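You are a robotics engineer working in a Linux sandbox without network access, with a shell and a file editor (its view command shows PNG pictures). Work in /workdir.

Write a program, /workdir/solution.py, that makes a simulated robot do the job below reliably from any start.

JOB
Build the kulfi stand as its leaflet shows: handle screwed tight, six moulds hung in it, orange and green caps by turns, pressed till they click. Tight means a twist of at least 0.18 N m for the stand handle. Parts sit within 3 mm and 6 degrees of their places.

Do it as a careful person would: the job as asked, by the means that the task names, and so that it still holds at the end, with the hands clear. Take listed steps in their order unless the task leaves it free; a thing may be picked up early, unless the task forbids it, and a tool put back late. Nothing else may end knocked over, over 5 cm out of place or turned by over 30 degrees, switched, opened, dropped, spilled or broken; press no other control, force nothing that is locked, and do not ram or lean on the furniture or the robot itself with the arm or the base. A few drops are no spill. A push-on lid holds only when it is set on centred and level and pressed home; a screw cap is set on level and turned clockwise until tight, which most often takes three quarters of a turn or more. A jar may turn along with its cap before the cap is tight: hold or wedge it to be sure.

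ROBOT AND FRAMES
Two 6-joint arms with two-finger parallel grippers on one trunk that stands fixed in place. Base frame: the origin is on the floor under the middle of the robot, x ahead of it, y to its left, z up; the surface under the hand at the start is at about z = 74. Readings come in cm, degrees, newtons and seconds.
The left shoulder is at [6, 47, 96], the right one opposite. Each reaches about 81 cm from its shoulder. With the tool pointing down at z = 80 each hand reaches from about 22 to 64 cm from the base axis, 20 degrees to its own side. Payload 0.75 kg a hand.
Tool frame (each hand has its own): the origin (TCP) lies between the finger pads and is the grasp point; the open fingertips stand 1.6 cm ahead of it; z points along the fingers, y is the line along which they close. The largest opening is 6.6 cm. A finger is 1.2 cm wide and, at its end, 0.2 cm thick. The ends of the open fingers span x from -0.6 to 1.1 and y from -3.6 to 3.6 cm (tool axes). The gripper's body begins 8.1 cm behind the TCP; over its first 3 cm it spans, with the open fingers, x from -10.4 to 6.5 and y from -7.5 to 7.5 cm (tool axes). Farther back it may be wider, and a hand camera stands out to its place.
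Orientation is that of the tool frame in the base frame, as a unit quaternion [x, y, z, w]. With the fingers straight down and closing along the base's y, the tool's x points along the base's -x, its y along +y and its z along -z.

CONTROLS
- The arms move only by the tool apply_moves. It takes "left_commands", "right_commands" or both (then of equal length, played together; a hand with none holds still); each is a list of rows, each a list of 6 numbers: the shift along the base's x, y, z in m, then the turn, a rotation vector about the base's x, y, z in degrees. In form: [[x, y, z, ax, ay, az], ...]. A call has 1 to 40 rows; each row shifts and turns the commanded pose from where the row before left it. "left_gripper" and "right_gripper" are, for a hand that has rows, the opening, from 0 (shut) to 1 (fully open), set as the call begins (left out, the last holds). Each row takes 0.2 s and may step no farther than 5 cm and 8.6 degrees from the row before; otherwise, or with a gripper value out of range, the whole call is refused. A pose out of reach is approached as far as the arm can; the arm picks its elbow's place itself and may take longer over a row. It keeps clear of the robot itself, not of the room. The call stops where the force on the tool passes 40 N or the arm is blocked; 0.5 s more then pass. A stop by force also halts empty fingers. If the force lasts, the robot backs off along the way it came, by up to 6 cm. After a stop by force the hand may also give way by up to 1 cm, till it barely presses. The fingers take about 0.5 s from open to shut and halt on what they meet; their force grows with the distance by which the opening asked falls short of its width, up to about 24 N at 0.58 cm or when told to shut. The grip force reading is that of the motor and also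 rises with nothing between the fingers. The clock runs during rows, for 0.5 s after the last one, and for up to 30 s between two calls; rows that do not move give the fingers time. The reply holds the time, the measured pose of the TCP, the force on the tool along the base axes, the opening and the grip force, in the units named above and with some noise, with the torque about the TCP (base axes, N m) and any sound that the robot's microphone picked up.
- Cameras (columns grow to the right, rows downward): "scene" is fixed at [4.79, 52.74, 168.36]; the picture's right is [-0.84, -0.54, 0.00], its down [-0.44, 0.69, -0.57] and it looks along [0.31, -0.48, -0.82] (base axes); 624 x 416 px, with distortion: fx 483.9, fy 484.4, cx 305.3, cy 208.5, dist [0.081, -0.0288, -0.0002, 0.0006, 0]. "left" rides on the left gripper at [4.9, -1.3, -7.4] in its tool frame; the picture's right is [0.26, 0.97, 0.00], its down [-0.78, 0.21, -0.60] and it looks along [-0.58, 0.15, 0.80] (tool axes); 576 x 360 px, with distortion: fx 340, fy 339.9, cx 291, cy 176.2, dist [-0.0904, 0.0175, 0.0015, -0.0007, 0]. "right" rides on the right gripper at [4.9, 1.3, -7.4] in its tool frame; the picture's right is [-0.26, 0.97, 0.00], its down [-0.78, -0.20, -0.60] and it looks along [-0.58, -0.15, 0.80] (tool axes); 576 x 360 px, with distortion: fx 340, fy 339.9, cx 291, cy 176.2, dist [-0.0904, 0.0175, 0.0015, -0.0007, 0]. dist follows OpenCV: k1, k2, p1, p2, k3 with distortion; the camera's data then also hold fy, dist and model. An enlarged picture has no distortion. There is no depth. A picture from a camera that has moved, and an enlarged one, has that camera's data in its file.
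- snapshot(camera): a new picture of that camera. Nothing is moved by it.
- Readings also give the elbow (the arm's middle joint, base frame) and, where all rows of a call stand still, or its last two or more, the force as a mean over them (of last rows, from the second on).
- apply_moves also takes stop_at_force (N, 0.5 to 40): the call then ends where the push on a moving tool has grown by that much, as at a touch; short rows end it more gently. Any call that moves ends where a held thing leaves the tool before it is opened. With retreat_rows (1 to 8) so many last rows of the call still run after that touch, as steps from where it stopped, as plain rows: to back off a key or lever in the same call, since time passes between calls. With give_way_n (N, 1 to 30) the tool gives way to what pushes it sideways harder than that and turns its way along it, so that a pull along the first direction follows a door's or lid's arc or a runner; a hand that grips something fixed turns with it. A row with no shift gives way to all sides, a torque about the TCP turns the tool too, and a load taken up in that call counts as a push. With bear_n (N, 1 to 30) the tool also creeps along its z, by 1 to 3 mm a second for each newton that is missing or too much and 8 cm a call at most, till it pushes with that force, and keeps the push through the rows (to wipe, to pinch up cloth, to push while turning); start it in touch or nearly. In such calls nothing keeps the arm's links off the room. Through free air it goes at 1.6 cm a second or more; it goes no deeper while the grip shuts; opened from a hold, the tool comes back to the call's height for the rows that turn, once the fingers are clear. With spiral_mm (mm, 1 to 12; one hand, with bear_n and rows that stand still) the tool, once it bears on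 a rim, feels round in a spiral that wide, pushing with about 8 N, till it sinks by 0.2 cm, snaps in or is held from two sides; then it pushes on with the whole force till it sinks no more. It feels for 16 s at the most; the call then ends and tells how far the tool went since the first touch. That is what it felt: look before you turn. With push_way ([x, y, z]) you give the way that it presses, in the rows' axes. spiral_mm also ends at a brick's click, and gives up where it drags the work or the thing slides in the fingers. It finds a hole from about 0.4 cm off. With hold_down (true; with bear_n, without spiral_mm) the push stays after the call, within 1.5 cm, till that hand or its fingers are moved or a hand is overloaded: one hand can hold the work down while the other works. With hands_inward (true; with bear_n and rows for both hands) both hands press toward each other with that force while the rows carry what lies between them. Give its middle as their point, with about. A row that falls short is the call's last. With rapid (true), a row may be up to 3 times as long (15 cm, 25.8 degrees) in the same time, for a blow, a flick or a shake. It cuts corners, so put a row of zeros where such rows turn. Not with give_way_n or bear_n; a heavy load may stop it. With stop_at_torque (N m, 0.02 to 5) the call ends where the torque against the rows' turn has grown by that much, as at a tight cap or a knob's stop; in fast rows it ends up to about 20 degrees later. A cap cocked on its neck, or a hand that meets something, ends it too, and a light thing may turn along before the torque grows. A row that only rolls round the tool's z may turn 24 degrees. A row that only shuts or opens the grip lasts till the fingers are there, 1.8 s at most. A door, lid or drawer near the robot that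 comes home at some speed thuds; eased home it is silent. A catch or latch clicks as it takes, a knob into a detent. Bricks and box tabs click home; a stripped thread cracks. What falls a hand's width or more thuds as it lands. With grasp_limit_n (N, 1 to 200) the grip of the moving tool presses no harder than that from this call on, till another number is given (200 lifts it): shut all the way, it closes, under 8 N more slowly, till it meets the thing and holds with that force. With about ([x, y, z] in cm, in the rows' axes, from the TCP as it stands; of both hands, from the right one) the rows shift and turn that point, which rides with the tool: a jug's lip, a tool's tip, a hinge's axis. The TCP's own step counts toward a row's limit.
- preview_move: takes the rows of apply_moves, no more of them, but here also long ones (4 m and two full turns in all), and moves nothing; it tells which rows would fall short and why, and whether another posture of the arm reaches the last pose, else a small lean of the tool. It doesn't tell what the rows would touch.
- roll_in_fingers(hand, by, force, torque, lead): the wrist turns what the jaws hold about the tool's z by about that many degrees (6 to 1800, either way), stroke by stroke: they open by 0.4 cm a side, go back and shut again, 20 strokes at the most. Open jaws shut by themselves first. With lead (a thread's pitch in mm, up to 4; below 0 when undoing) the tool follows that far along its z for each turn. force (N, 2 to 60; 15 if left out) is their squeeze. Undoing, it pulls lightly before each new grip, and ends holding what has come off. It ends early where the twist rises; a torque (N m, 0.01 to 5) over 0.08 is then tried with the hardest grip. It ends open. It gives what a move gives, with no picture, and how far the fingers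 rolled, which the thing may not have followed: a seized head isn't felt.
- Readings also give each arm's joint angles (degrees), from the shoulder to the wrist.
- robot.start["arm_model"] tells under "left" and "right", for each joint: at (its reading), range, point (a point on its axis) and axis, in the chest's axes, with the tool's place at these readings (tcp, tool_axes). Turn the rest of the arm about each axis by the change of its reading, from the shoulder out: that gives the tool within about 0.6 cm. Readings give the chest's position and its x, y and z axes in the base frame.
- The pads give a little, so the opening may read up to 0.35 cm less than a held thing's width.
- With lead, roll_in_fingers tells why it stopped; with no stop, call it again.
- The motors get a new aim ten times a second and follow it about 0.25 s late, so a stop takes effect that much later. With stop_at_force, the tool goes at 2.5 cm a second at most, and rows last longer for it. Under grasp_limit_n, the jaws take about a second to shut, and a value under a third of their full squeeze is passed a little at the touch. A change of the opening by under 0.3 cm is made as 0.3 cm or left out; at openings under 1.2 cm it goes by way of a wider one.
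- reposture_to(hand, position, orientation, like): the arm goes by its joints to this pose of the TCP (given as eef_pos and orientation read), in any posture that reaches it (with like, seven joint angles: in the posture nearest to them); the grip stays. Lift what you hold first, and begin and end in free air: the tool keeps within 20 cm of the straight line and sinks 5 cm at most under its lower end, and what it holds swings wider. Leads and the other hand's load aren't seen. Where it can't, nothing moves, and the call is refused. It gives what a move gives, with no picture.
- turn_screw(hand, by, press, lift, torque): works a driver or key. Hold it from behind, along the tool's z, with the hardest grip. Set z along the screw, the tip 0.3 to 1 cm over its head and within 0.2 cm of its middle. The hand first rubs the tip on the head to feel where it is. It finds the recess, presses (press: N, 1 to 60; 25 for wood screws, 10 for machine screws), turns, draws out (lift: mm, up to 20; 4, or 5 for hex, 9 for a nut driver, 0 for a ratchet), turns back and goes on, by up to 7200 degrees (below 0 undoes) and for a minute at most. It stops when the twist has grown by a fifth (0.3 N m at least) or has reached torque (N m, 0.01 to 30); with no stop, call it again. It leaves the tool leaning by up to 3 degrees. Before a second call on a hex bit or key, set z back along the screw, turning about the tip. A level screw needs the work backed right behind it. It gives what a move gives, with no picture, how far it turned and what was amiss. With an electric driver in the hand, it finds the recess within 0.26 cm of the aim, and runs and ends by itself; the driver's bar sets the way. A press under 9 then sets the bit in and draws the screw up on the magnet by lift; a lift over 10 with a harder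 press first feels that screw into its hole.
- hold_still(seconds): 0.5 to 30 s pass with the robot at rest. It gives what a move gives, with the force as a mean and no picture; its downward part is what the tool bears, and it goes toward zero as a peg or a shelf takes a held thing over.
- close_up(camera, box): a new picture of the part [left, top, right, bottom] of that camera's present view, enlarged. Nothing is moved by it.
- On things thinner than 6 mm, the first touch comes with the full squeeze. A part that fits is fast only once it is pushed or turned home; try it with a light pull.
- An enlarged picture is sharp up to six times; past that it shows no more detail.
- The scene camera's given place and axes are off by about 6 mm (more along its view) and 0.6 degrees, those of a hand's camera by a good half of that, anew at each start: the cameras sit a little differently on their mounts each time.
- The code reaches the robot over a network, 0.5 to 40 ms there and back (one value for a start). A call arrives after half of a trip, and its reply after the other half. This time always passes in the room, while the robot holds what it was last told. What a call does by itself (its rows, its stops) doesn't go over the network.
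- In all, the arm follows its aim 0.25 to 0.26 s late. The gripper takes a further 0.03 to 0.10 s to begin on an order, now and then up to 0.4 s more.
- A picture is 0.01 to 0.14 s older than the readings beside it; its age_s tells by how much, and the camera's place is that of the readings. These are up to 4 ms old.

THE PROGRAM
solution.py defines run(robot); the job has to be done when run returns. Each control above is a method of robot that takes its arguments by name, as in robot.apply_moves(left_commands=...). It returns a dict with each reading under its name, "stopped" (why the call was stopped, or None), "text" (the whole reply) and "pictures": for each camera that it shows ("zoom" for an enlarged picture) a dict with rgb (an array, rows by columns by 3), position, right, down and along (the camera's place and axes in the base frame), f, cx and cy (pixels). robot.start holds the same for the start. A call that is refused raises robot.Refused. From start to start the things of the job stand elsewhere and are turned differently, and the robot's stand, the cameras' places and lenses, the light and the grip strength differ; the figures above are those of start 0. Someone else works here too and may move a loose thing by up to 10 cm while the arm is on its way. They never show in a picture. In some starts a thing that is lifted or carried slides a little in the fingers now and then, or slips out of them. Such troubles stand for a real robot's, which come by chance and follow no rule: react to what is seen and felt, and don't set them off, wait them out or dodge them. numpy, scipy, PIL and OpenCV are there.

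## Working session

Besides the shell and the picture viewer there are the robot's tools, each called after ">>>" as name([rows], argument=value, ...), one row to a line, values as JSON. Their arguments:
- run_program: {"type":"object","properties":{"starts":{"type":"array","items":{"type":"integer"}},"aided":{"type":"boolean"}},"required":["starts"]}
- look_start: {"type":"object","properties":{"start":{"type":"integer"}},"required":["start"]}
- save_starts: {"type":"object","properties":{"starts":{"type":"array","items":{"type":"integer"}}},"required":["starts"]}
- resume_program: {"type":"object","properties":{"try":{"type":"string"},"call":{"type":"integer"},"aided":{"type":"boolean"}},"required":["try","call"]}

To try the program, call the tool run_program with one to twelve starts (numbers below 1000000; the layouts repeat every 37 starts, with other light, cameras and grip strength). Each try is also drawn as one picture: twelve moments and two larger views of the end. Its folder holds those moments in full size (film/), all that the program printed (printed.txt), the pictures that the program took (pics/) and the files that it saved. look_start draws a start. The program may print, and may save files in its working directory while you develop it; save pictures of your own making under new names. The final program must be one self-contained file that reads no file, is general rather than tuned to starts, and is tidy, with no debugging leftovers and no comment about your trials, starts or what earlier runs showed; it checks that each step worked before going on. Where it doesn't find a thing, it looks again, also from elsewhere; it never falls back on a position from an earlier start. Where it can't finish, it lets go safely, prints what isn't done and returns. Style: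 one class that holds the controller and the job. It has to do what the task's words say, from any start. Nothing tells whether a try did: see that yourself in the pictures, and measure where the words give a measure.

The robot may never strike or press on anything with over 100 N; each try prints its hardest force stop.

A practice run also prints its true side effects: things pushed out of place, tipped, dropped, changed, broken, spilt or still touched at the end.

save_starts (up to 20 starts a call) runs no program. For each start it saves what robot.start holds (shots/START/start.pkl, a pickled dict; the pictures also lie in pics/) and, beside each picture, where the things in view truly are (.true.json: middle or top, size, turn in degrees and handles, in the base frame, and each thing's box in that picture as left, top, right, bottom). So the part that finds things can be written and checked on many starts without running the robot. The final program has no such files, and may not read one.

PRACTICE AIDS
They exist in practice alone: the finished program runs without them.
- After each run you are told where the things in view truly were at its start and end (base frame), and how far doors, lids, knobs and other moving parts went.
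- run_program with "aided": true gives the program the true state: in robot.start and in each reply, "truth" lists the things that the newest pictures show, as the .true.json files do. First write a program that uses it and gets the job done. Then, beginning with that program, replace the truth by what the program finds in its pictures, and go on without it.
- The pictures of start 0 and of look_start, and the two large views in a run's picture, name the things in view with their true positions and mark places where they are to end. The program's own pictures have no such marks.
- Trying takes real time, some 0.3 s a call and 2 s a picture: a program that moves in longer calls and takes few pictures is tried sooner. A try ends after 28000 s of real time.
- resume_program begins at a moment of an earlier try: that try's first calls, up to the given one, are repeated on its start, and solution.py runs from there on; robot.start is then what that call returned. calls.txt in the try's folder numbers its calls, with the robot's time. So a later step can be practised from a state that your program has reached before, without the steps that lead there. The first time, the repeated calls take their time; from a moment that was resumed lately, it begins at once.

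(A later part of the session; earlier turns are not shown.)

```bash
cd /workdir && cat src/50_controller.py src/10_geometry.py
```

```text
# ---------------------------------------------------------------- controller and job

SURVEY = (    # point looked at (x, y to the arm's own side), distance, azimuth to the middle, lean, roll
    ((58, 36), 44, 15, 40, 20), ((56, 4), 42, 45, 42, 0), ((54, 34), 48, -5, 30, -40), ((45, 30), 41, 55, 15, 30),
    ((50, 22), 45, 25, 30, -70), ((50, 12), 48, 55, 30, -40), ((38, 44), 46, 35, 10, -60), ((30, 40), 48, 45, 15, -40),
    ((54, 16), 40, 72, 45, 0), ((44, 8), 46, 40, 20, 25), ((34, 4), 46, 60, 15, 50), ((54, 22), 40, -22, 45, 0),
    ((52, 22), 45, 25, 30, 70), ((44, 38), 46, 35, 15, 80), ((52, 44), 48, -40, 0, 70))
PARTS = {'foot': 1, 'disc': 1, 'orange cap': 3, 'green cap': 3, 'handle': 1, 'sleeve': 1, 'mould': 6}
SURE = {'foot': 0.62, 'disc': 0.42, 'handle': 0.45, 'sleeve': 0.55, 'mould': 0.44, **dict.fromkeys(CAPS, 0.55)}
FALLS = ((fallen_poses, 0), (rest_poses, 1.6), (rest_poses, 6), (rest_poses, 7.2))    # also on a cap, the rack, the disc
LEAST_ROOM = {False: 0.12, True: -0.05}    # for the hand at a grasp, usually and in an awkward corner
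WEIGHTS = {'foot': 3.0, 'disc': 3.0, 'mould': 1.0}    # newtons that the hand bears; the foot is only slid
LYING_TILTS = {'sleeve': 90, 'handle': 86.5, 'mould': 79, **dict.fromkeys(CAPS, 90)}
HANG = 5.6    # how far a mould's tip hangs below the top of its hole
DETOUR_COST = 3.0
PECKS = [np.zeros((2, 3)), *(np.r_[np.zeros((1, 3)), 0.2 * heading(np.arange(a, 360.0, 120))] for a in (0, 60))]
TIGHT, STROKE = 0.18, 145
ROD_SEATS = {'sleeve': 1.2, 'disc': 7.0, 'handle': 9.0}
THREAD = 0.5
CAP_DEPTH, HARDEST_PRESS = 1.2, 33
LIFTS = {'mould': 7.5, 'sleeve': 11, 'disc': 5.5}    # what takes a part out of its hole or off the rod


class KulfiBuilder:
    """Drives both arms, keeps a model of what is on the table, and does the job."""

    def __init__(self, robot):
        self.robot = robot
        self.arms = [Record(name=name, side=side, errors=np.zeros(15), held=None, hold=None, trim=np.zeros((2, 6)))
                     for name, side in (('left', -1), ('right', 1))]
        self.left, self.right = self.arms
        self.note(robot.start)
        for arm in self.arms:
            arm.aim, arm.grip, arm.astray = arm.q.copy(), arm.gap, True
        self.parts, self.views, self.lenses = [], [], {}
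        self.rack = self.cap_board = self.table_edge = None
        self.scenery, self.leaflet = np.zeros((0, 3)), []
        self.chance = np.random.default_rng(0)
        self.said, self.heard, self.tight, self.failures = '', '', False, 0

    # ------------------------------------------------------------ readings and calibrated poses

    def note(self, reply):
        self.reply = reply
        for arm in self.arms:
            frame = Rotation.from_quat(reply[arm.name + '_orientation']).as_matrix()
            arm.q = inverse(arm.side, np.array(reply[arm.name + '_eef_pos'], float), frame)
            joints = np.delete(reply[arm.name + '_joint angles'], 2)
            if abs(arm.q - joints).max() > 3:
                arm.q = joints
            arm.gap = reply[arm.name + '_finger_gap']
            arm.force, arm.torque = (np.array(reply[arm.name + name]) for name in ('_contact_force', '_ft_torque'))

    def call(self, control, **arguments):
        reply = getattr(self.robot, control)(**arguments)
        if 'left_eef_pos' in reply:
            self.note(reply)
        self.said = reply['text']
        self.heard += str(reply.get('heard', ''))
        for arm in self.arms if reply['stopped'] else ():    # a stop resets the commands of both arms
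            arm.aim, arm.astray = arm.q.copy(), True
        return reply

    def other(self, arm):
        return self.right if arm is self.left else self.left

    def links(self, arm, q=None):
        """True TCP, tool frame, elbow and wrist at the present or given readings."""
        tcp, frame, elbow, wrist = forward(arm.side, (arm.q if q is None else q) + arm.errors[:6])
        return tcp + arm.errors[6:9], frame, elbow + arm.errors[6:9], wrist + arm.errors[6:9]

    def tool(self, arm, q=None):
        return self.links(arm, q)[:2]

    def load(self, arm):
        """Where the part is that a hand holds."""
        return carried(arm.hold, *self.tool(arm))

    def joints_for(self, arm, tcp, frame):
        return inverse(arm.side, tcp - arm.errors[6:9], frame) - arm.errors[:6]

    def arm_bodies(self, arm):
        """Gripper and forearm as convex bodies where they are now."""
        tcp, frame, elbow, wrist = self.links(arm)
        return ([placed(body, tcp, frame) for body in gripper(arm.side, round(arm.gap * 10))]
                + [placed(FOREARM_BODY, elbow, frame_along(unit(wrist - elbow)))])

    # ------------------------------------------------------------ moving

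    def follow(self, arm, path, speed=1.0, grip=None, touching=False, settle=0, push=0.0, **options):
        """Runs through joint waypoints, leading each joint by its play. False if the robot stopped early."""
        weight = (WEIGHTS.get(arm.held.kind, 0) if arm.held else 0) - push
        edges = joint_play(arm.q, weight) + arm.trim
        slack = (arm.q - arm.aim - edges[0]) / (edges[1] - edges[0])
        if touching or abs(path[-1] - arm.q).max() > 8:
            slack = np.clip(slack, 0, 1)
        aims, last, run = [arm.aim], arm.q, np.zeros(6)
        for q in path:
            step = q - last
            run = np.where(step * run >= 0, run + step, step)
            slack = np.clip(slack - step / 0.25, np.minimum(slack, 0), np.maximum(slack, 1))
            edges = joint_play(q, weight) + arm.trim
            aims.append(q - edges[0] - slack * (edges[1] - edges[0]))
            last = q
        if not self.command(arm, aims, speed, grip, settle, **options):
            return False
        if not touching and weight < 2 and not arm.astray:
            miss = np.clip(arm.trim + arm.q - last, -0.5, 0.5) - arm.trim
            arm.trim += 0.5 * miss * [(run > 0.4) & (slack <= 0), (run < -0.4) & (slack >= 1)]
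            arm.trim[1] = np.maximum(arm.trim[1], arm.trim[0] - 0.8 * np.ptp(joint_play(last), axis=0))
        return True

    def command(self, arm, aims, speed=1.0, grip=None, settle=0, **options):
        """Sends joint commands as rows of tool steps. False if the robot stopped early or can't follow them."""
        tcps, frames = forward(arm.side, np.array(aims))[:2]
        angles = np.maximum(length(turns_between(frames)), abs(np.diff(aims, axis=0))[:, 5])
        counts = np.maximum(length(np.diff(tcps, axis=0)) / 4.3, angles / 8.0) / speed
        aims = np.concatenate([aims[:1], *(np.linspace(a, b, int(count) + 2)[1:]
                                           for a, b, count in zip(aims, aims[1:], counts)), *[aims[-1:]] * settle])
        tcps, frames = forward(arm.side, aims)[:2]
        rows = np.c_[np.diff(tcps, axis=0) / 100, turns_between(frames)]
        if grip is not None:
            arm.grip = grip
            options[arm.name + '_gripper'] = float(np.clip(grip / FULL_GAP, 0, 1))
        for first in range(0, len(rows), 40):
            batch = {arm.name + '_commands': rows[first:first + 40].tolist()}
            if rows.any() and 'fall short' in self.call('preview_move', **batch)['text']:
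                return False
            reply = self.call('apply_moves', **batch, **options)
            if reply['stopped']:
                return False
            arm.aim = aims[min(first + 40, len(rows))]
            if 'out of reach' in reply['text'] or abs(arm.q - arm.aim).max() > 15:
                arm.aim, arm.astray = arm.q - joint_play(arm.q).mean(0), True
                self.reposture(arm, arm.aim)
                return False
        return True

    def sweep(self, arm, start, end, speed=1.0):
        """Waypoints of an even joint move that starts and ends gently."""
        tcps, frames = self.tool(arm, np.linspace(start, end, 9))
        rows = max(length(np.diff(tcps, axis=0)).sum() / 4.0, length(turns_between(frames)).sum() / 7.5) / speed
        count = int(rows) + 2
        pace = np.minimum(np.minimum(np.arange(count), np.arange(count)[::-1]) + 0.5, 1)
        return start + (np.cumsum(pace) / pace.sum())[:, None] * (end - start)

    def reposture(self, arm, q):
        """Goes to joint angles by the robot's own planner, after which the commanded pose is known exactly."""
        tcp, frame = forward(arm.side, q)[:2]
        try:
            reply = self.call('reposture_to', hand=arm.name, position=list(tcp), like=list(np.insert(q, 2, 0)),
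                              orientation=list(Rotation.from_matrix(frame).as_quat()))
        except self.robot.Refused:
            return False
        if not reply['stopped']:
            arm.aim, arm.astray = q, False
        return not reply['stopped']

    # ------------------------------------------------------------ pictures and calibration

    def picture(self, arm, zoom=None):
        """A picture of a hand's camera, or of a box in it, with the camera's calibrated pose."""
        if zoom is None:
            shot = self.call('snapshot', camera=arm.name)['pictures'][arm.name]
        else:
            shot = self.call('close_up', camera=arm.name, box=[int(side) for side in zoom])['pictures']['zoom']
        frame = Rotation.from_matrix(np.c_[shot['right'], shot['down'], shot['along']]).as_matrix()
        view = Record(rgb=shot['rgb'], side=arm.side, q=arm.q, read_pose=(np.array(shot['position'], float), frame),
                      focal=np.array([shot['f'], shot.get('fy', shot['f'])]), centre=np.array([shot['cx'], shot['cy']]),
                      distortion=np.array(shot.get('dist', np.zeros(5)), float),
                      postures=[(each.q, each.gap) for each in self.arms])
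        return self.register(view)

    def register(self, view):
        """Sets a view's camera pose, and the robot's bodies in it, by the present calibration."""
        view.eye, view.frame = camera_pose(view.side, self.arms[view.side > 0].errors, view.q, *view.read_pose)
        view.robot = [PLATFORM]
        for arm, (q, gap) in zip(self.arms, view.postures):
            bodies = self.arm_bodies(Record(side=arm.side, errors=arm.errors, q=q, gap=gap))
            view.robot += bodies[:2] if arm.side == view.side else bodies
        if view.distortion.any():
            tcp, frame = self.tool(self.arms[view.side > 0], view.q)
            self.lenses[view.side] = Record(**{**vars(view), 'eye': (view.eye - tcp) @ frame, 'frame': frame.T @ view.frame})
        return view

    def survey(self):
        """Pictures of the table from many wrist postures; both arms end at home."""
        for arm in sorted(self.arms, key=lambda each: abs(self.tool(each)[0][1])):
            if not self.reposture(arm, HOME):
                self.follow(arm, self.sweep(arm, arm.q, HOME))
            self.command(arm, [arm.aim] * 2, grip=FULL_GAP)
        for arm in self.arms:
            for (x, y), distance, azimuth, lean, roll in SURVEY:
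                pose = aimed_camera(arm.side, np.array([x, -arm.side * y, 76]), distance, arm.side * azimuth, lean,
                                    -arm.side * roll)
                if self.follow(arm, self.sweep(arm, arm.q, self.joints_for(arm, *pose)), settle=2):
                    view = self.picture(arm)
                    view.features = keypoints(view)
                    self.views.append(view)
            self.follow(arm, self.sweep(arm, arm.q, HOME))

    def calibrate(self):
        """Finds the arms' errors and the fixed things, and sets the height so that the boards lie where they do."""
        errors, _, points = bundle_adjust(self.views, np.array([arm.errors for arm in self.arms]))
        self.set_errors(errors)
        self.rack = self.find_fixture('rack', (52, 27), 20)
        self.cap_board = self.find_fixture('cap board', (50, -27), 20)
        rise = BOARD_TOP - (self.rack.origin[2] + self.cap_board.origin[2]) / 2
        errors[:, 8] += rise
        self.set_errors(errors)
        self.rack.origin[2] = self.cap_board.origin[2] = BOARD_TOP
        between = (self.rack.origin + self.cap_board.origin) / 2
        self.table_edge = self.find_fixture('table edge', between - (BOARD[0] + 8) * X, 5)
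        self.table_edge.origin[2] = TABLE
        self.find_scenery(points + rise * UP)

    def set_errors(self, errors):
        for arm, found in zip(self.arms, errors):
            arm.errors = found.copy()
        for view in self.views:
            self.register(view)

    def find_fixture(self, kind, centre, radius):
        views = views_of(np.array([*centre[:2], TABLE]), self.views, 12)
        guesses = [guess for _, guess in search([kind], centre, radius, views[:8], 0.8)[:4]]
        return max((fit(guess, views, loose_spread(guess, 0.5)) for guess in guesses), key=lambda part: part.support)

    def find_scenery(self, points):
        """Notes the board's pegs, the things beside it and the leaflet, from the triangulated features."""
        points = points[((points > [15, -200, TABLE + 1.2]) & (points < [110, 200, 112])).all(1)]
        points = points[(length(points[:, None] - points) < 4).sum(1) >= 4]
        beside = points[((points - self.rack.origin) @ self.rack.frame[:, 1] > BOARD[1] + 3) & (points[:, 2] < 82)]
        self.scenery = np.r_[beside, PEGS.reshape(-1, 3) @ self.rack.frame.T + self.rack.origin]
        behind = points[points[:, 0] > min(self.rack.origin[0], self.cap_board.origin[0]) + BOARD[0]]
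        if len(behind) < 20:
            return
        corners = behind[np.random.default_rng(0).integers(len(behind), size=(3, 400))]
        normals = unit(np.cross(corners[1] - corners[0], corners[2] - corners[0]))
        on = (abs(behind @ normals.T - (corners[0] * normals).sum(1)) < 0.5) & (abs(normals[:, 0]) > 0.5)
        sheet = behind[on[:, on.sum(0).argmax()]]
        patch = connected_components(abs(sheet[:, 1:2] - sheet[:, 1]) < 5)[1]
        sheet = sheet[patch == np.bincount(patch).argmax()]
        centre = sheet.mean(0)
        normal = np.linalg.svd(sheet - centre, full_matrices=False)[2][2]
        frame = resting_frame(normal * np.sign(normal[0]))
        low, high = ((sheet - centre) @ frame).min(0), ((sheet - centre) @ frame).max(0)
        high[0] = (TABLE - centre[2]) / frame[2, 0]
        grid = box(np.arange(high[0], low[0] - 4, -1.2), np.arange(low[1] - 3, high[1] + 4, 1.2), (0,))
        self.scenery = np.r_[self.scenery, grid @ frame.T + centre]
        self.leaflet = [placed(hull(box((low[0], high[0]), (low[1], high[1]), (0, 8))), centre, frame)]

"""Builds the kulfi stand with two arms and their hand cameras.

The arms first calibrate themselves from overlapping pictures of the table. Every part is then
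found by matching its outline in several pictures, and looked at again before it is taken, in the
hand, and once it is in place. Lengths are in cm and angles in degrees, in the calibrated base frame.
"""
from functools import lru_cache, partial
from itertools import groupby, islice, product
from types import SimpleNamespace as Record

import cv2
import numpy as np
from scipy import ndimage
from scipy.linalg import block_diag
from scipy.sparse import coo_matrix
from scipy.sparse.csgraph import connected_components, dijkstra
from scipy.spatial import ConvexHull, KDTree
from scipy.spatial.transform import Rotation

# ---------------------------------------------------------------- geometry

X, Y, UP = np.eye(3)


def unit(v):
    v = np.asarray(v, float)
    return v / np.maximum(np.linalg.norm(v, axis=-1, keepdims=True), 1e-12)


def length(v):
    return np.linalg.norm(v, axis=-1)


def turn(vector):
    """Rotation matrix of a rotation vector."""
    return Rotation.from_rotvec(np.array(vector, float), degrees=True).as_matrix()


def turn_of(matrix):
    """Rotation vector of a rotation matrix."""
    return Rotation.from_matrix(matrix).as_rotvec(degrees=True)


def turns_between(frames):
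    """Rotation vectors that lead from each frame to the next."""
    return turn_of(frames[1:] @ np.swapaxes(frames[:-1], 1, 2))


def spin(axis, angle):
    """Rotation matrices about the coordinate axis 0, 1 or 2."""
    angle = np.radians(angle)
    i, j = (axis + 1) % 3, (axis + 2) % 3
    matrix = np.zeros(np.shape(angle) + (3, 3))
    matrix[..., axis, axis] = 1
    matrix[..., i, i] = matrix[..., j, j] = np.cos(angle)
    matrix[..., j, i], matrix[..., i, j] = np.sin(angle), -np.sin(angle)
    return matrix


def angle_between(a, b):
    return np.degrees(np.arctan2(length(np.cross(a, b)), (a * b).sum(-1)))


def swing(a, b):
    """The shortest rotation that takes direction a to direction b."""
    return turn(unit(np.cross(a, b)) * angle_between(a, b))


def frame_along(axis):
    """A frame whose z is the given axis."""
    return swing(UP, axis) if axis[2] > -0.999 else swing(-UP, axis) @ spin(0, 180)


def bearing(v):
    return np.degrees(np.arctan2(v[..., 1], v[..., 0]))


def heading(angle):
    return spin(2, angle)[..., 0]


def box(xs, ys, zs):
    return np.array(list(product(xs, ys, zs)), float)


def hull(points):
    """A convex body: its corners, and its faces as rows (normal, offset)."""
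    shell = ConvexHull(points)
    return Record(corners=shell.points[shell.vertices], faces=np.unique(shell.equations.round(4), axis=0))


def placed(body, origin, frame):
    normals = body.faces[:, :3] @ frame.T
    return Record(corners=body.corners @ frame.T + origin, faces=np.c_[normals, body.faces[:, 3] - normals @ origin])


def distance_to(body, points):
    """Signed distance of points from a convex body; near its corners it reads short."""
    return (body.faces[:, :3] @ points.T + body.faces[:, 3:]).max(0)


def skin_of_bodies(bodies):
    """Points that fill convex bodies coarsely."""
    shares = np.array([0, 0.25, 0.5])[:, None, None, None]
    return np.concatenate([(shares * b.corners[:, None] + (1 - shares) * b.corners).reshape(-1, 3) for b in bodies])


def hidden(points, eye, bodies, margin=0.0):
    """Which points lie behind or in one of the bodies, seen from the eye."""
    covered = np.zeros(len(points), bool)
    for body in bodies:
        near = (body.faces[:, :3] @ eye + body.faces[:, 3] - margin)[:, None]
        far = body.faces[:, :3] @ points.T + body.faces[:, 3:] - margin
        if ((near[:, 0] > 0) & (far.min(1, initial=1) > 0)).any():
            continue
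        crossing = near / np.where(near == far, 1e-9, near - far)
        enter = np.where(far <= near, crossing, 0).max(0, initial=0)
        leave = np.where(far > near, crossing, 1).min(0, initial=1)
        covered |= enter < leave
    return covered


def circle(centre, axis, radius, count):
    """Points on a circle, and its tangents there."""
    frame = frame_along(axis)
    angles = np.arange(count) * 360 / count
    return centre + radius * heading(angles) @ frame.T, heading(angles + 90) @ frame.T


def segment(start, end, step):
    """Points on a straight line, and its tangents there."""
    count = max(2, int(length(end - start) / step))
    share = (np.arange(count)[:, None] + 0.5) / count
    return start + share * (end - start), np.tile(unit(end - start), (count, 1))


def joined(curves):
    return tuple(np.concatenate(column) for column in zip(*curves))


# ---------------------------------------------------------------- the robot

UPPER_ARM, FOREARM, HAND = np.hypot(30, 6), 30.0, 20.0
ELBOW_OFFSET = np.degrees(np.arctan2(6, 30))
JOINT_LOW = np.array([-60, -66, 18, -120, 14, -170.0])    # clear of limits, full stretch and a straight wrist
JOINT_HIGH = np.array([120, 69.3, 168, 120, 122, 170.0])
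HOME = np.array([-5.0, -25, 100, 0, 100, 0])
FULL_GAP = 6.6
PLATFORM = hull(box((-20, 17), (-65, 65), (70, 82)))
FOREARM_BODY = hull(box((-4, 4), (-4, 4), (-3, FOREARM + 3)))
FINGER_SECTIONS = ((1.6, -0.2, 0.85, 0.25), (0, -0.75, 1.15, 0.95), (-2.5, -1.85, 1.9, 2.25),
                   (-5, -2.7, 2.8, 2.7), (-6, -2.8, 2.8, 3.1), (-7.8, -2.4, 2.4, 3.0))    # z, x from, x to, thickness
FINGERTIP = np.array([0.3, 0, 1.6])
CALIBRATION_SPREAD = np.r_[1, 2, 2, 4, 4, 4, [1] * 3, [0.4] * 6]    # joint zeros, shoulder, camera shift and turn


def shoulder(side):
    return np.array([6, -47.0 * side, 96])


def forward(side, q):
    """TCP, tool frame, elbow and wrist at joint angles q; side is -1 for the left arm and 1 for the right."""
    q = np.moveaxis(np.asarray(q, float), -1, 0)
    base = spin(2, side * q[0])
    elbow = shoulder(side) + UPPER_ARM * (base @ spin(1, q[1] + ELBOW_OFFSET))[..., 2]
    forearm = base @ spin(1, q[1] + q[2])
    wrist = elbow + FOREARM * forearm[..., 2]
    frame = forearm @ spin(2, side * q[3]) @ spin(1, q[4]) @ spin(2, side * q[5])
    return wrist + HAND * frame[..., 2], frame, elbow, wrist


def inverse(side, tcp, frame):
    """Joint angles for tool poses; a pose out of reach comes out with a straight elbow."""
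    wrist = tcp - HAND * frame[..., 2] - shoulder(side)
    reach = length(wrist)
    slope = angle_between(wrist, UP)

    def corner(near, far):
        return np.degrees(np.arccos(np.clip((near ** 2 + reach ** 2 - far ** 2) / (2 * near * reach), -1, 1)))

    upper, lower = slope - corner(UPPER_ARM, FOREARM), slope + corner(FOREARM, UPPER_ARM)
    rest = np.swapaxes(spin(2, bearing(wrist)) @ spin(1, lower), -1, -2) @ frame
    return np.stack([side * bearing(wrist), upper - ELBOW_OFFSET, lower - upper + ELBOW_OFFSET,
                     side * bearing(rest[..., 2]), angle_between(rest[..., 2], UP),
                     side * bearing(rest[..., 2, :] * [-1, 1, 0])], -1)


def joint_room(q):
    """Degrees left to the nearest joint limit."""
    return np.minimum(q - JOINT_LOW, JOINT_HIGH - q).min(-1)


def joint_play(q, weight=0.0):
    """The edges of the band in which each joint's reading trails its command, with a weight in the hand."""
    tcp, _, elbow, wrist = forward(1, q)
    lever = length((0.75 * wrist + 0.25 * tcp - shoulder(1))[:2])
    torques = weight / 100 * np.array([0, length((tcp - shoulder(1))[:2]), length((tcp - elbow)[:2]), 0, 0, 0])
    middle = np.array([0, 0.034 * lever - 0.25, 0.42, 0, 0, 0]) + [0, 0.35, 0.22, 0, 0, 0] * torques
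    half = np.array([0.15, 0.3 + 0.015 * lever, 0.35, 0.2, 0.22, 0.2]) + 0.1 * np.maximum(torques, 0)
    return middle + [-half, half]


def lens_place(side):
    return np.array([4.9, 1.3 * side, -7.4])


@lru_cache(None)
def gripper(side, gap_mm):
    """The gripper as convex bodies in the tool frame, the two fingers first."""
    half = gap_mm / 20
    fingers = [[(x, way * y, z) for z, left, right, thickness in FINGER_SECTIONS
                for x in (left, right) for y in (half, half + thickness)] for way in (1, -1)]
    rail = box((-2.2, 2.2), (-7.6, 7.6), (-8, -10.5))
    camera = box((2, 6.5), (1.3 * side - 2, 1.3 * side + 2), (-7.9, -11))
    bracket = np.r_[box((-10.6, -6), (-3.2, 3.2), (-8.3, -13)), box((-12, -2), (-3.2, 3.2), (-11, -15))]
    wrist = box((-3.2, 3.2), (-3.8, 3.8), (-10, -23))
    return [hull(points) for points in (*fingers, rail, camera, bracket, wrist)]


def base_room(side, q):
    """How far the hand stays from the robot's platform and from the arm's own column."""
    tcp, frame = forward(side, q)[:2]
    points = np.concatenate([body.corners for body in gripper(side, 50)]) @ frame.T + tcp
    platform = np.maximum(points[:, 0] - 19, points[:, 2] - 83.7)
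    column = np.maximum(length((points - shoulder(side))[:, :2]) - 12, points[:, 2] - 102)
    return min(platform.min(), column.min())


def aimed_camera(side, target, distance, azimuth, lean, roll, rise=0.2):
    """Tool pose whose camera sees the target from a distance, leaning from straight down towards an azimuth."""
    ray = unit(np.array([-0.58, -0.15 * side, 0.8]) + rise * np.array([0.78, 0.2 * side, 0.6]))
    frame = spin(2, azimuth) @ spin(1, -np.asarray(lean)) @ spin(2, roll) @ spin(1, 180) @ swing(ray, UP)
    return target - frame @ ray * np.asarray(distance)[..., None] - frame @ lens_place(side), frame
```

```bash
cd /workdir && cat src/20_shapes.py src/40_finding.py
```

```text
# ---------------------------------------------------------------- the things of the job

TABLE, BOARD_TOP, RACK_TOP = 74.0, 74.8, 80.8
BOARD = (17.0, 12.5)                                      # half length and half width
RACK_ENDS, RACK_HALF_WIDTH = (-7.5, 16.5), 8.0            # in the mould board's frame
RACK_HOLES = box((-3.5, 4.5, 12.5), (-4, 4), (0,))
PEGS = box((-12.5,), (-4.5, 4.5), (0.5, 1.0, 1.5))[:, None] + 0.35 * heading(90.0 * np.arange(4))
DISC_HOLES = 6.2 * heading(60.0 * np.arange(6))
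DISC_PLATE, HOLE_RADIUS = 0.38, 1.88


def turned_shape(profile, rings=(), recess=None, holes=(), colour=None, tinted=()):
    """A solid of revolution. Profile, rings and the two ends of a recess, floor and mouth, are (radius, height)."""
    profile = np.array(profile, float)
    slices = [(a, b) for a, b in zip(profile, profile[1:]) if b[1] > a[1]]
    bodies = [hull(np.concatenate([circle((z + lip) * UP, UP, r, 12)[0] for r, z in ends for lip in (-0.005, 0.005)]))
              for ends in slices]
    rim = np.r_[[(0.1, profile[0, 1])], profile, [(0.1, profile[-1, 1])]]
    stations = np.concatenate([np.linspace(a, b, int(length(b - a) / 0.9) + 1, endpoint=False)
                               for a, b in zip(rim, rim[1:])] + [rim[-1:]])
    skin = np.concatenate([circle(z * UP, UP, r, int(2 * np.pi * r / 0.7) + 1)[0] for r, z in stations])
    return Record(profile=profile, slices=slices, rings=list(rings), recess=recess, holes=holes, wires=(),
                  bodies=bodies, skin=skin, height=profile[-1, 1], colour=colour, tinted=np.array(tinted, float))


def flat_shape(outlines, holes=(), bodies=()):
    """A thing known by closed outlines and holes in level planes."""
    wires = [(a, b) for corners in outlines for a, b in zip(corners, np.roll(corners, 1, 0))]
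    skin = [box(*(np.linspace(low, high, int((high - low) / 0.9) + 1) for low, high in zip(b.min(0), b.max(0))))
            for b in bodies]
    return Record(profile=(), slices=(), rings=[], recess=None, holes=holes, wires=wires, height=0.0, colour=None,
                  bodies=[hull(b) for b in bodies], skin=np.concatenate(skin + [np.zeros((0, 3))]))


def rectangle(xs, ys, z):
    return box(xs, ys, (z,))[[0, 1, 3, 2]]


def rack_shape():
    top, xs, w = RACK_TOP - BOARD_TOP, RACK_ENDS, RACK_HALF_WIDTH
    walls = [box(xs, (way * (w - 0.8), way * w), (0, top)) for way in (1, -1)]
    outlines = [rectangle((-BOARD[0], BOARD[0]), (-BOARD[1], BOARD[1]), 0), rectangle(xs, (-w, w), top)]
    return flat_shape(outlines, [(hole + top * UP, HOLE_RADIUS) for hole in RACK_HOLES],
                      walls + [box(xs, (-w, w), (top - 0.4, top))])


def cap_shape(colour):
    return turned_shape([(2.4, 0), (2.4, 1.6)], rings=[(2.2, 0)], recess=[(2.2, 1.42), (2.2, 0)], colour=colour,
                        tinted=circle(1.6 * UP, UP, 1.4, 6)[0])


CAPS = ('orange cap', 'green cap')
SHAPES = {
    'foot': turned_shape([(7.6, 0), (7.6, 0.45), (1, 0.8), (1, 1.2), (0.4, 1.2), (0.4, 10), (0.25, 10.2)]),
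    'sleeve': turned_shape([(1, 0), (1, 5.8)], rings=[(0.5, 0), (0.5, 5.8)], colour='black',
                           tinted=np.outer(np.linspace(0.6, 5.2, 6), UP)),
    'disc': turned_shape([(8.8, 0), (8.8, DISC_PLATE), (1.2, DISC_PLATE), (1.2, 2)], rings=[(0.44, 2)],
                         holes=[(hole + DISC_PLATE * UP, HOLE_RADIUS) for hole in DISC_HOLES]),
    'handle': turned_shape([(1.08, 0), (1.08, 1.4), (0.78, 1.4), (0.78, 5.8), (1.46, 6.45), (1.46, 8), (1.08, 8.4)],
                           rings=[(0.5, 0)], colour='black', tinted=np.outer(np.linspace(0.6, 7.8, 8), UP)),
    'mould': turned_shape([(0.8, 0), (1.86, 5.3), (2.1, 5.6), (2.1, 8.0), (2.03, 8.6)], rings=[(1.85, 8.6)],
                          recess=[(1.78, 8.0), (1.85, 8.6)], colour='steel',
                          tinted=np.outer(np.linspace(1.5, 7.5, 7), UP)),
    'orange cap': cap_shape('orange'),
    'green cap': cap_shape('green'),
    'cap board': flat_shape([rectangle((-BOARD[0], BOARD[0]), (-BOARD[1], BOARD[1]), 0)]),
    'rack': rack_shape(),
    'table edge': flat_shape([np.array([-20 * Y, 20 * Y])]),
}
GRIPS = {    # ways to hold a thing: height of the grasp on it, depth of the grasp in the fingers, cost
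    'foot': [(6.5, 0.5, 0), (8.5, 0.5, 0.3)],
    'sleeve': [(4.9, 0.6, 0), (5.0, 1.0, 0.3), (3.4, 0.9, 0.8)],
    'disc': [(1.45, 0.8, 0)],
    'handle': [(7.15, 0.6, 0), (7.15, 1.1, 0.8), (4.6, 0.9, 0.5), (2.8, 0.9, 1.5)],
    'mould': [(7.3, 0.6, 0), (7.7, 0.9, 0.3), (6.2, 1.0, 1.0)],
    **dict.fromkeys(CAPS, [(0.95, 0.9, 0)]),
}
LAST_GRIPS = {    # for a thing that lies in a tight corner or upside down
    'sleeve': [(2.9, 1.1, 2), (4.2, 1.2, 2), (5.5, 1.1, 2)],
    'handle': [(0.6, 0.9, 3), (3.7, 1.1, 2), (5.2, 1.1, 2), (7.8, 1.1, 2)],
    'mould': [(1.3, 1.0, 4), (2.8, 1.0, 3), (4.4, 1.0, 2), (7.0, 1.3, 2), (8.2, 1.2, 2)],
    **dict.fromkeys(CAPS, [(0.55, 1.1, 2), (1.1, 1.1, 2)]),
}
BACK = np.array([0, 2, 4.5, 7.5])    # distances from a grasp on the open hand's way in and out


def thing(kind, origin, frame, **more):
    return Record(kind=kind, shape=SHAPES[kind], origin=np.array(origin, float), frame=frame, **more)


def resting_frame(axis):
    """The frame with that z whose y is level."""
    return spin(2, bearing(axis)) @ spin(1, angle_between(axis, UP))


def point_on(part, height):
    return part.origin + height * part.frame[:, 2]


def middle_of(part):
    return point_on(part, part.shape.height / 2)


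def top_of(part):
    return point_on(part, part.shape.height)


def tilt_of(part):
    return angle_between(part.frame[:, 2], UP)


def bodies_of(parts):
    return [placed(body, part.origin, part.frame) for part in parts for body in part.shape.bodies]


def skin_of(part):
    return part.shape.skin @ part.frame.T + part.origin


def hold_of(kind, height, depth, lean, across=0.25):
    """A thing's pose in the tool frame: gripped at a height on its axis, with the tool leaning from that axis."""
    frame = spin(1, 180 - lean).T
    return thing(kind, np.array([across, 0, depth]) - height * frame[:, 2], frame)


def width_of(hold):
    """How wide a thing is where the pads meet it."""
    radii, heights = hold.shape.profile.T
    return 2 * np.interp((np.array([0.25, 0, 0.8]) - hold.origin) @ hold.frame[:, 2], heights, radii)


@lru_cache(None)
def holds_for(kind, awkward=False):
    """The ways to hold a kind of thing in which the gripper clears it, each with a cost."""
    holds = [(hold_of(kind, height, depth, lean), cost + 0.012 * abs(lean) + 0.1 * (lean % 10))
             for height, depth, cost in GRIPS[kind] + LAST_GRIPS.get(kind, []) * awkward for lean in range(-135, 136, 5)]
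    return [(hold, cost) for hold, cost in holds
            if min(distance_to(body, skin_of(hold) + back * UP).min()
                   for body in gripper(1, round(10 * width_of(hold)) + 7) for back in BACK) > 0.03]


def carried(hold, tcp, frame):
    """Where a held thing is."""
    return thing(hold.kind, tcp + frame @ hold.origin, frame @ hold.frame)


def seen_from(part, tcp, frame):
    """A thing's pose in a tool's frame."""
    return thing(part.kind, (part.origin - tcp) @ frame, frame.T @ part.frame)


def tool_for(hold, origin, frame):
    """The tool poses that put a held thing at given poses."""
    tool = frame @ hold.frame.T
    return origin - tool @ hold.origin, tool


def self_hidden(shape, points, eye):
    """Which points of a solid of revolution the solid itself hides; all in its own frame."""
    covered = np.zeros(len(points), bool)
    sight = eye - points
    sight[:, 2] += 1e-9
    for (r0, z0), (r1, z1) in shape.slices:
        ends = (np.array([[z0 + 0.01], [z1 - 0.01]]) - points[:, 2]) / sight[:, 2]
        first, last = np.maximum(ends.min(0), 0), np.minimum(ends.max(0), 1)
        slope = (r1 - r0) / (z1 - z0)
        radius, growth = r0 - 0.01 + slope * (points[:, 2] - z0), slope * sight[:, 2]
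        a = (sight[:, :2] ** 2).sum(1) - growth ** 2
        b = (sight[:, :2] * points[:, :2]).sum(1) - radius * growth
        c = (points[:, :2] ** 2).sum(1) - radius ** 2
        t = np.array([first, last, np.clip(-b / np.maximum(a, 1e-9), first, last)])
        covered |= (first < last) & ((a * t * t + 2 * b * t + c).min(0) < 0)
    return covered


@lru_cache(None)
def fixed_edges(kind, step):
    shape = SHAPES[kind]
    rings = [(z * UP, r) for r, z in [*shape.profile, *shape.rings]] + list(shape.holes)
    return joined([circle(centre, UP, r, int(max(8, 2 * np.pi * r / step))) for centre, r in rings]
                  + [segment(a, b, step) for a, b in shape.wires])


def outline(part, eye, step):
    """Points and tangents of the part's edges and contours that face the eye."""
    shape, eye = part.shape, (eye - part.origin) @ part.frame
    curves = [fixed_edges(part.kind, step)]
    towards = unit(eye * [1, 1, 0])
    for (r0, z0), (r1, z1) in shape.slices:
        cosine = (r0 + (r1 - r0) / (z1 - z0) * (eye[2] - z0)) / max(length(eye[:2]), 1e-6)
        if z1 - z0 > step and abs(cosine) < 1:
            for way in (1, -1):
                out = cosine * towards + way * np.sqrt(1 - cosine ** 2) * np.array([-towards[1], towards[0], 0])
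                curves.append(segment(z0 * UP + r0 * out, z1 * UP + r1 * out, step))
    points, tangents = joined(curves)
    seen = ~(self_hidden(shape, points, eye) if shape.slices else hidden(points, eye, shape.bodies, -0.05))
    points, tangents = points[seen], tangents[seen]
    if shape.recess:
        (radius, z), (mouth, level) = shape.recess
        ring, along = circle(z * UP, UP, radius, int(2 * np.pi * radius / step))
        share = (level - z) / (eye[2] - z)
        seen = (length((ring + (eye - ring) * share)[:, :2]) < mouth - 0.1) & (0 < share < 1)
        points, tangents = np.r_[points, ring[seen]], np.r_[tangents, along[seen]]
    return points @ part.frame.T + part.origin, tangents @ part.frame.T


def joint_outline(parts, eye, step):
    """The outline of parts that hide each other."""
    curves = []
    for part in parts:
        points, tangents = outline(part, eye, step)
        seen = ~hidden(points, eye, bodies_of(other for other in parts if other is not part), -0.03)
        curves.append((points[seen], tangents[seen]))
    return joined(curves)


def flipped(part):
    return thing(part.kind, top_of(part), part.frame @ spin(0, 180))


def fallen_poses(kind):
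    """The ways a thing may rest against something or upside down, like those of rest_poses."""
    shape = SHAPES[kind]
    return [((TABLE + BOARD_TOP) / 2 - ((shape.skin - shape.height / 2 * UP) @ spin(1, tilt)[2]).min(), tilt,
             np.arange(0, 360 if tilt < 180 else 1, 15)) for tilt in (22, 45, 67, 90, 112, 135, 157, 180)]


def rest_poses(kind):
    """The ways a thing may rest: (height of its middle, tilt, bearings to try)."""
    ground, half = (TABLE + BOARD_TOP) / 2, SHAPES[kind].height / 2
    around = np.arange(0, 360, 12)
    return {'foot': [(TABLE + half, 0, [0])],
            'disc': [(BOARD_TOP + half, 0, np.arange(0, 60, 5))],
            'sleeve': [(ground + half, 0, [0]), (ground + 1, 90, np.arange(0, 180, 12))],
            'handle': [(ground + half, 0, [0]), (ground + 1.45, 89, around)],
            'mould': [(TABLE + half, 0, [0]), (BOARD_TOP + 0.2 + half, 0, [0]), (ground + 1.6, 82, around)],
            'cap board': [(BOARD_TOP, 0, np.arange(-20, 21, 2))],
            'table edge': [(TABLE, 0, np.arange(-10, 11, 1))],
            'rack': [(BOARD_TOP, 0, np.arange(-20, 21, 2))]}.get(kind, [(ground + 0.2 + half, 0, [0])])


# ---------------------------------------------------------------- finding and measuring things

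COLOURS = ('black', 'orange', 'green', 'steel')
DIRECTIONS = 8
SEEN = 1 << 16    # a map holds SEEN where the view is free, plus the strength of what it shows


def colour_shares(rgb):
    """How much pixels have each of the COLOURS, from 0 to 1."""
    red, green, blue = np.moveaxis(rgb.astype(np.float32) + 1, -1, 0)
    warmth = (red - blue) / red
    black = np.minimum((135 - rgb.max(-1).astype(np.float32)) / 35, (0.62 - warmth) / 0.12)
    orange = np.minimum(warmth - np.interp(red, [100, 170, 235, 255], [0.72, 0.62, 0.62, 0.55]),
                        red / green - np.interp(red, [100, 170], [1.6, 1.2])) / 0.08
    steel = np.minimum((0.5 - warmth) / 0.12, (red - 90) / 40)
    return np.clip([black, orange, (green / np.maximum(red, blue) - 1.05) / 0.15, steel], 0, 1)


def shows_colour(part):
    """An upright mould only mirrors the table."""
    return part.shape.colour and (part.kind != 'mould' or tilt_of(part) > 45)


def ground_maps(view, low, size, cell, level, blur):
    """Edge strength by direction, and colours, of a picture laid onto a level plane."""
    xs, ys = (low[i] + cell * np.arange(size[i]) for i in range(2))
    grid = np.stack([*np.meshgrid(xs, ys, indexing='ij'), np.full(size, level)], -1)
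    pixels = project(view, grid)
    if not hasattr(view, 'free'):
        view.free = robot_mask(view)
    free = in_picture(view, pixels) & (sample(view.free, pixels) > 0) & ((grid - view.eye) @ view.frame[:, 2] > 3)
    footprint = cell * view.focal[0] / length(grid.mean((0, 1)) - view.eye)
    rgb = sample(cv2.GaussianBlur(view.rgb, (0, 0), max(0.6, 0.45 * footprint)), pixels)
    lab = cv2.cvtColor(rgb.astype(np.float32) / 255, cv2.COLOR_RGB2Lab)
    dx, dy = (cv2.Sobel(lab, -1, *order, scale=1 / 8) for order in ((0, 1), (1, 0)))
    xx, xy, yy = (dx * dx).sum(-1), (dx * dy).sum(-1), (dy * dy).sum(-1)
    layers = []
    for angle in np.arange(DIRECTIONS) * 2 * np.pi / DIRECTIONS:
        along = (xx + yy + (xx - yy) * np.cos(angle)) / 2 + xy * np.sin(angle)
        edge = np.maximum(xx + yy - 4 * along, 0).astype(np.float32)
        edge = edge / (edge + 2.0 ** 2)
        edge = cv2.GaussianBlur(edge, (0, 0), blur / cell)
        layers.append(0.5 + (edge - 0.8 * cv2.blur(edge, (int(2.5 / cell) | 1,) * 2)) / 2)
    layers += list(0.35 + 0.5 * colour_shares(rgb))
    return (np.array(layers) * 255 + SEEN).astype(np.int32) * free


def search(kinds, centre, radius, views, step=0.5, poses=rest_poses, rise=0.0):
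    """The best-matching poses of each kind within a square around the centre: (score, part), best first."""
    cell, level = 0.4 * step, TABLE + 3 + rise
    offsets = np.arange(-radius, radius + step / 2, step)
    shapes = [SHAPES[kind] for kind in kinds]
    reach = radius + 7 + max(BOARD[0] if shape.wires else shape.profile[:, 0].max() for shape in shapes)
    low, count = np.asarray(centre[:2]) - reach, int(2 * reach / cell)
    trials = []
    for kind in kinds:
        for height, tilt, bearings in poses(kind):
            for frame in spin(2, np.array(bearings, float)) @ spin(1, tilt):
                origin = np.array([*centre[:2], height + rise]) - frame[:, 2] * SHAPES[kind].height / 2
                trials.append(thing(kind, origin, frame))
    strength, seen, asked = np.zeros((3, len(trials), len(offsets), len(offsets)), np.float32)
    for view in views:
        maps = ground_maps(view, low, (count, count), cell, level, 0.3 * step).ravel()
        for index, trial in enumerate(trials):
            points, tangents = outline(trial, view.eye, 1.5 if trial.shape.wires else 0.6)
            sight = points - view.eye
            flat = tangents - sight * (tangents[:, 2:] / sight[:, 2:])
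            layer = np.round(bearing(flat) * DIRECTIONS / 180).astype(int) % DIRECTIONS
            if shows_colour(trial):
                tinted = np.tile(trial.shape.tinted, (3, 1)) @ trial.frame.T + trial.origin
                sight = np.r_[sight, tinted - view.eye]
                layer = np.r_[layer, [DIRECTIONS + COLOURS.index(trial.shape.colour)] * len(tinted)]
            scale = (level - view.eye[2]) / np.minimum(sight[:, 2:], -1)
            i, j = (np.clip((view.eye[k] + scale * (sight[:, k:k + 1] + offsets) - low[k]) / cell + 0.5, 0,
                            count - 1).astype(np.int32) for k in range(2))
            total = maps.take(((layer[:, None].astype(np.int32) * count + i) * count)[:, :, None] + j[:, None]).sum(0)
            strength[index] += total % SEEN / 127.5 - total // SEEN
            seen[index] += total // SEEN
            asked[index] += len(layer)
    score = strength / (seen + 0.3 * asked / len(views) + 0.1 * asked)
    found = []
    for _, group in groupby(range(len(trials)), lambda index: (trials[index].kind, round(tilt_of(trials[index])))):
        group = list(group)
        best = score[group].max(0)
        for i, j in np.argwhere(best == ndimage.maximum_filter(best, int(2.5 / step) | 1)):
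            trial = trials[group[score[group, i, j].argmax()]]
            found.append((best[i, j], thing(trial.kind, trial.origin + [offsets[i], offsets[j], 0], trial.frame)))
    return sorted(found, key=lambda entry: -entry[0])


def edge_profiles(part, riders, view, blockers, reach):
    """Across each visible edge of the part, the picture's contrast every half pixel, and how the edge moves there.

    The slopes are pixels per cm of shift and per degree of turn about the part's middle.
    """
    scale = view.focal[0] / length(middle_of(part) - view.eye)
    size = max(part.shape.height, np.ptp(fixed_edges(part.kind, 1.0)[0][:, 0]))
    group = [part] + [carried(rider, part.origin, part.frame) for rider in riders]
    points, tangents = joint_outline(group, view.eye, round(float(np.clip(5 / scale, size / 45, 1.0)), 1))
    pixels = project(view, points)
    keep = in_picture(view, pixels, 5) & ((points - view.eye) @ view.frame[:, 2] > 2)
    keep[keep] = ~hidden(points[keep], view.eye, view.robot, 0.08)
    keep[keep] = ~hidden(points[keep], view.eye, blockers, -0.03)
    if keep.sum() < 3:
        return None
    points, tangents, pixels = points[keep], tangents[keep], pixels[keep]
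    along = unit(project(view, points + 0.01 * tangents) - pixels)
    across = along[:, ::-1] * [-1, 1]
    span = int(2 * (reach * scale + 4))
    line = pixels[:, None] + np.arange(-span - 1, span + 2)[:, None] / 2 * across[:, None]
    if not hasattr(view, 'lab'):
        view.lab = lab_of(view)
    strips = [sample(view.lab, line + shift * along[:, None]) for shift in (-1.5, 0, 1.5)]
    colours = sum(strips) / 3
    contrast = length(colours[:, 2:] - colours[:, :-2])
    slant = length(strips[2] - strips[0])[:, 1:-1] / 3
    shifts = np.stack([((project(view, points + 0.01 * axis) - pixels) * across).sum(1) / 0.01 for axis in np.eye(3)], 1)
    return Record(contrast=contrast, clean=np.maximum(contrast - 1.5 * slant, 0), span=span, scale=scale,
                  slopes=np.c_[shifts, np.cross(points - middle_of(part), shifts) * np.pi / 180], across=across)


def nearest_edges(profile, width):
    """For each profile, the offset in pixels of the edge that fits best within about the width, and its weight."""
    contrast, offsets = profile.contrast, np.arange(1 - profile.span, profile.span) / 2
    peak = (contrast[:, 1:-1] >= contrast[:, 2:]) & (contrast[:, 1:-1] > contrast[:, :-2])
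    merit = peak * np.sqrt(profile.clean[:, 1:-1]) * np.exp(-0.5 * (offsets / width) ** 2)
    row, best = np.arange(len(merit)), merit.argmax(1)
    a, b, c = (contrast[row, best + k] for k in range(3))
    offset = offsets[best] + 0.25 * np.clip((a - c) / np.minimum(a - 2 * b + c, -1e-6), -1, 1)
    return offset, np.clip((profile.clean[row, best + 1] - 0.7) / 1.5, 0, 1) * (merit.max(1) > 0)


def nudged(part, change):
    """The part shifted by change[:3] and turned about its middle by change[3:]."""
    rotation, middle = turn(change[3:]), middle_of(part)
    return thing(part.kind, middle + change[:3] + rotation @ (part.origin - middle), rotation @ part.frame)


def fit(guess, views, spread, blockers=(), riders=()):
    """The pose near the guess whose outline, with that of the riders given in its frame, matches the views best.

    The columns of spread are the guess's independent uncertainties (shift, turn). The result's support is the
    share of its visible outline that lies on an edge, its evidence that outline's count of points, and its doubt
    the uncertainty of its middle.
    """
    part, moved = nudged(guess, np.zeros(6)), np.zeros(spread.shape[1])
    extent = length(fixed_edges(part.kind, 1.0)[0] - UP * part.shape.height / 2).max()
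    wander = max(length(spread[:3].T).max(), np.radians(length(spread[3:].T).max()) * extent / 2)
    chance = np.random.default_rng(0)
    for stage in (1, 0.5, 0, 0, 0):
        profiles = [p for view in views if (p := edge_profiles(part, riders, view, blockers, 3 * wander * stage + 0.1))]
        if not profiles:
            return thing(part.kind, guess.origin, guess.frame, support=0.0, evidence=0, doubt=np.inf)
        slopes = np.concatenate([p.slopes for p in profiles]) @ spread
        if stage:
            moved = moved + best_change(profiles, slopes, moved, stage, wander, chance)
        else:
            change, covariance, matched = refined_change(profiles, slopes, moved)
            moved = moved + change
        part = nudged(guess, spread @ moved)
    doubt = np.sqrt(np.linalg.eigvalsh(spread[:3] @ covariance @ spread[:3].T)[-1])
    return thing(part.kind, part.origin, part.frame, support=matched.mean(), evidence=len(matched), doubt=doubt)


def best_change(profiles, slopes, moved, stage, wander, chance):
    """A coarse fit: tries ever closer sets of pose changes against the blurred edge profiles."""
    best = np.zeros((1, len(moved)))
    spans = np.concatenate([np.full(len(p.clean), p.span) for p in profiles])
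    starts = np.cumsum(2 * spans + 1) - spans - 1
    for width in stage * np.array([1.2, 0.7, 0.4, 0.2, 0.1]):
        table = []
        for p in profiles:
            edge = p.clean ** 2 / (p.clean ** 2 + 1.5 ** 2) * (0.6 + 0.4 * p.clean / (p.clean + 6))
            edge = edge * (p.contrast >= 0.9 * ndimage.maximum_filter1d(p.contrast, 5, axis=1))
            sigma = max(1.5, 0.4 * width * wander * p.scale)
            table.append(ndimage.gaussian_filter1d(edge, sigma, axis=1).ravel() * sigma ** 0.7)
        tries = np.r_[best, (best[:, None] + width * chance.normal(size=(len(best), 600 // len(best), len(moved))))
                      .reshape(-1, len(moved))]
        cells = np.clip(np.rint(2 * tries @ slopes.T).astype(int), -spans, spans) + starts
        merit = np.concatenate(table)[cells].mean(1) * (1 - 0.008 * ((tries + moved) ** 2).sum(1))
        best = tries[np.argsort(-merit)[:10]]
    return best[0]


def refined_change(profiles, slopes, moved):
    """A least-squares step to the nearest edges, in which each picture may be off by its calibration."""
    offsets, weights = joined([nearest_edges(p, max(1.5, 0.06 * p.scale)) for p in profiles])
    tolerance = np.concatenate([np.full(len(p.clean), max(0.7, 0.03 * p.scale)) for p in profiles])
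    slack = np.zeros((len(slopes), 2 * len(profiles)))
    first = 0
    for k, p in enumerate(profiles):
        slack[first:first + len(p.across), 2 * k:2 * k + 2] = p.across * max(0.25, 0.03 * p.scale)
        first += len(p.across)
    slopes = np.c_[slopes, slack]
    change, prior = np.zeros(slopes.shape[1]), np.r_[moved, np.zeros(slack.shape[1])]
    for _ in range(5):
        miss = (offsets - slopes @ change) / tolerance
        weight = 0.5 * weights / (1 + miss ** 2) / tolerance ** 2
        covariance = np.linalg.inv(slopes.T @ (slopes * weight[:, None]) + np.eye(len(change)))
        change = covariance @ (slopes.T @ (weight * offsets) - prior)
    count = len(moved)
    return change[:count], covariance[:count, :count], weights * np.exp(-0.25 * miss ** 2)


def loose_spread(part, shift=0.35):
    """Uncertainty of a thing found at rest."""
    lean = 6.5 if part.kind in CAPS or tilt_of(part) > 10 else 0.1 if part.shape.wires else 1
    yaw = 1 if part.shape.wires else 2.5 if part.kind == 'disc' else 0.01
    return block_diag(np.diag([shift, shift, 0.4]), resting_frame(part.frame[:, 2]) * [lean, lean, yaw])


def tint_of(part, views, blockers=()):
    """How well the part has its kind's colour in the views, from 0 to 1."""
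    if not shows_colour(part):
        return 1.0
    points, shares = part.shape.tinted @ part.frame.T + part.origin, []
    for view in views:
        pixels = project(view, points)
        seen = in_picture(view, pixels) & ~hidden(points + unit(view.eye - points), view.eye, [*view.robot, *blockers])
        shares += list(colour_shares(sample(view.rgb, pixels[None])[0])[COLOURS.index(part.shape.colour)][seen])
    return float(np.mean(shares)) if shares else 0.0


def views_of(point, views, count):
    """The views that show a place best, as far as they do at all."""
    probes = point + np.r_[[np.zeros(3)], 5 * heading(60.0 * np.arange(6))]
    merits = [(in_picture(view, project(view, probes)) & ((probes - view.eye) @ view.frame[:, 2] > 3)
               & ~hidden(probes, view.eye, view.robot)).mean() * unit(view.eye - point)[2]
              / np.sqrt(length(view.eye - point)) for view in views]
    return [views[index] for index in np.argsort(merits)[::-1][:count] if merits[index] > 0]
```

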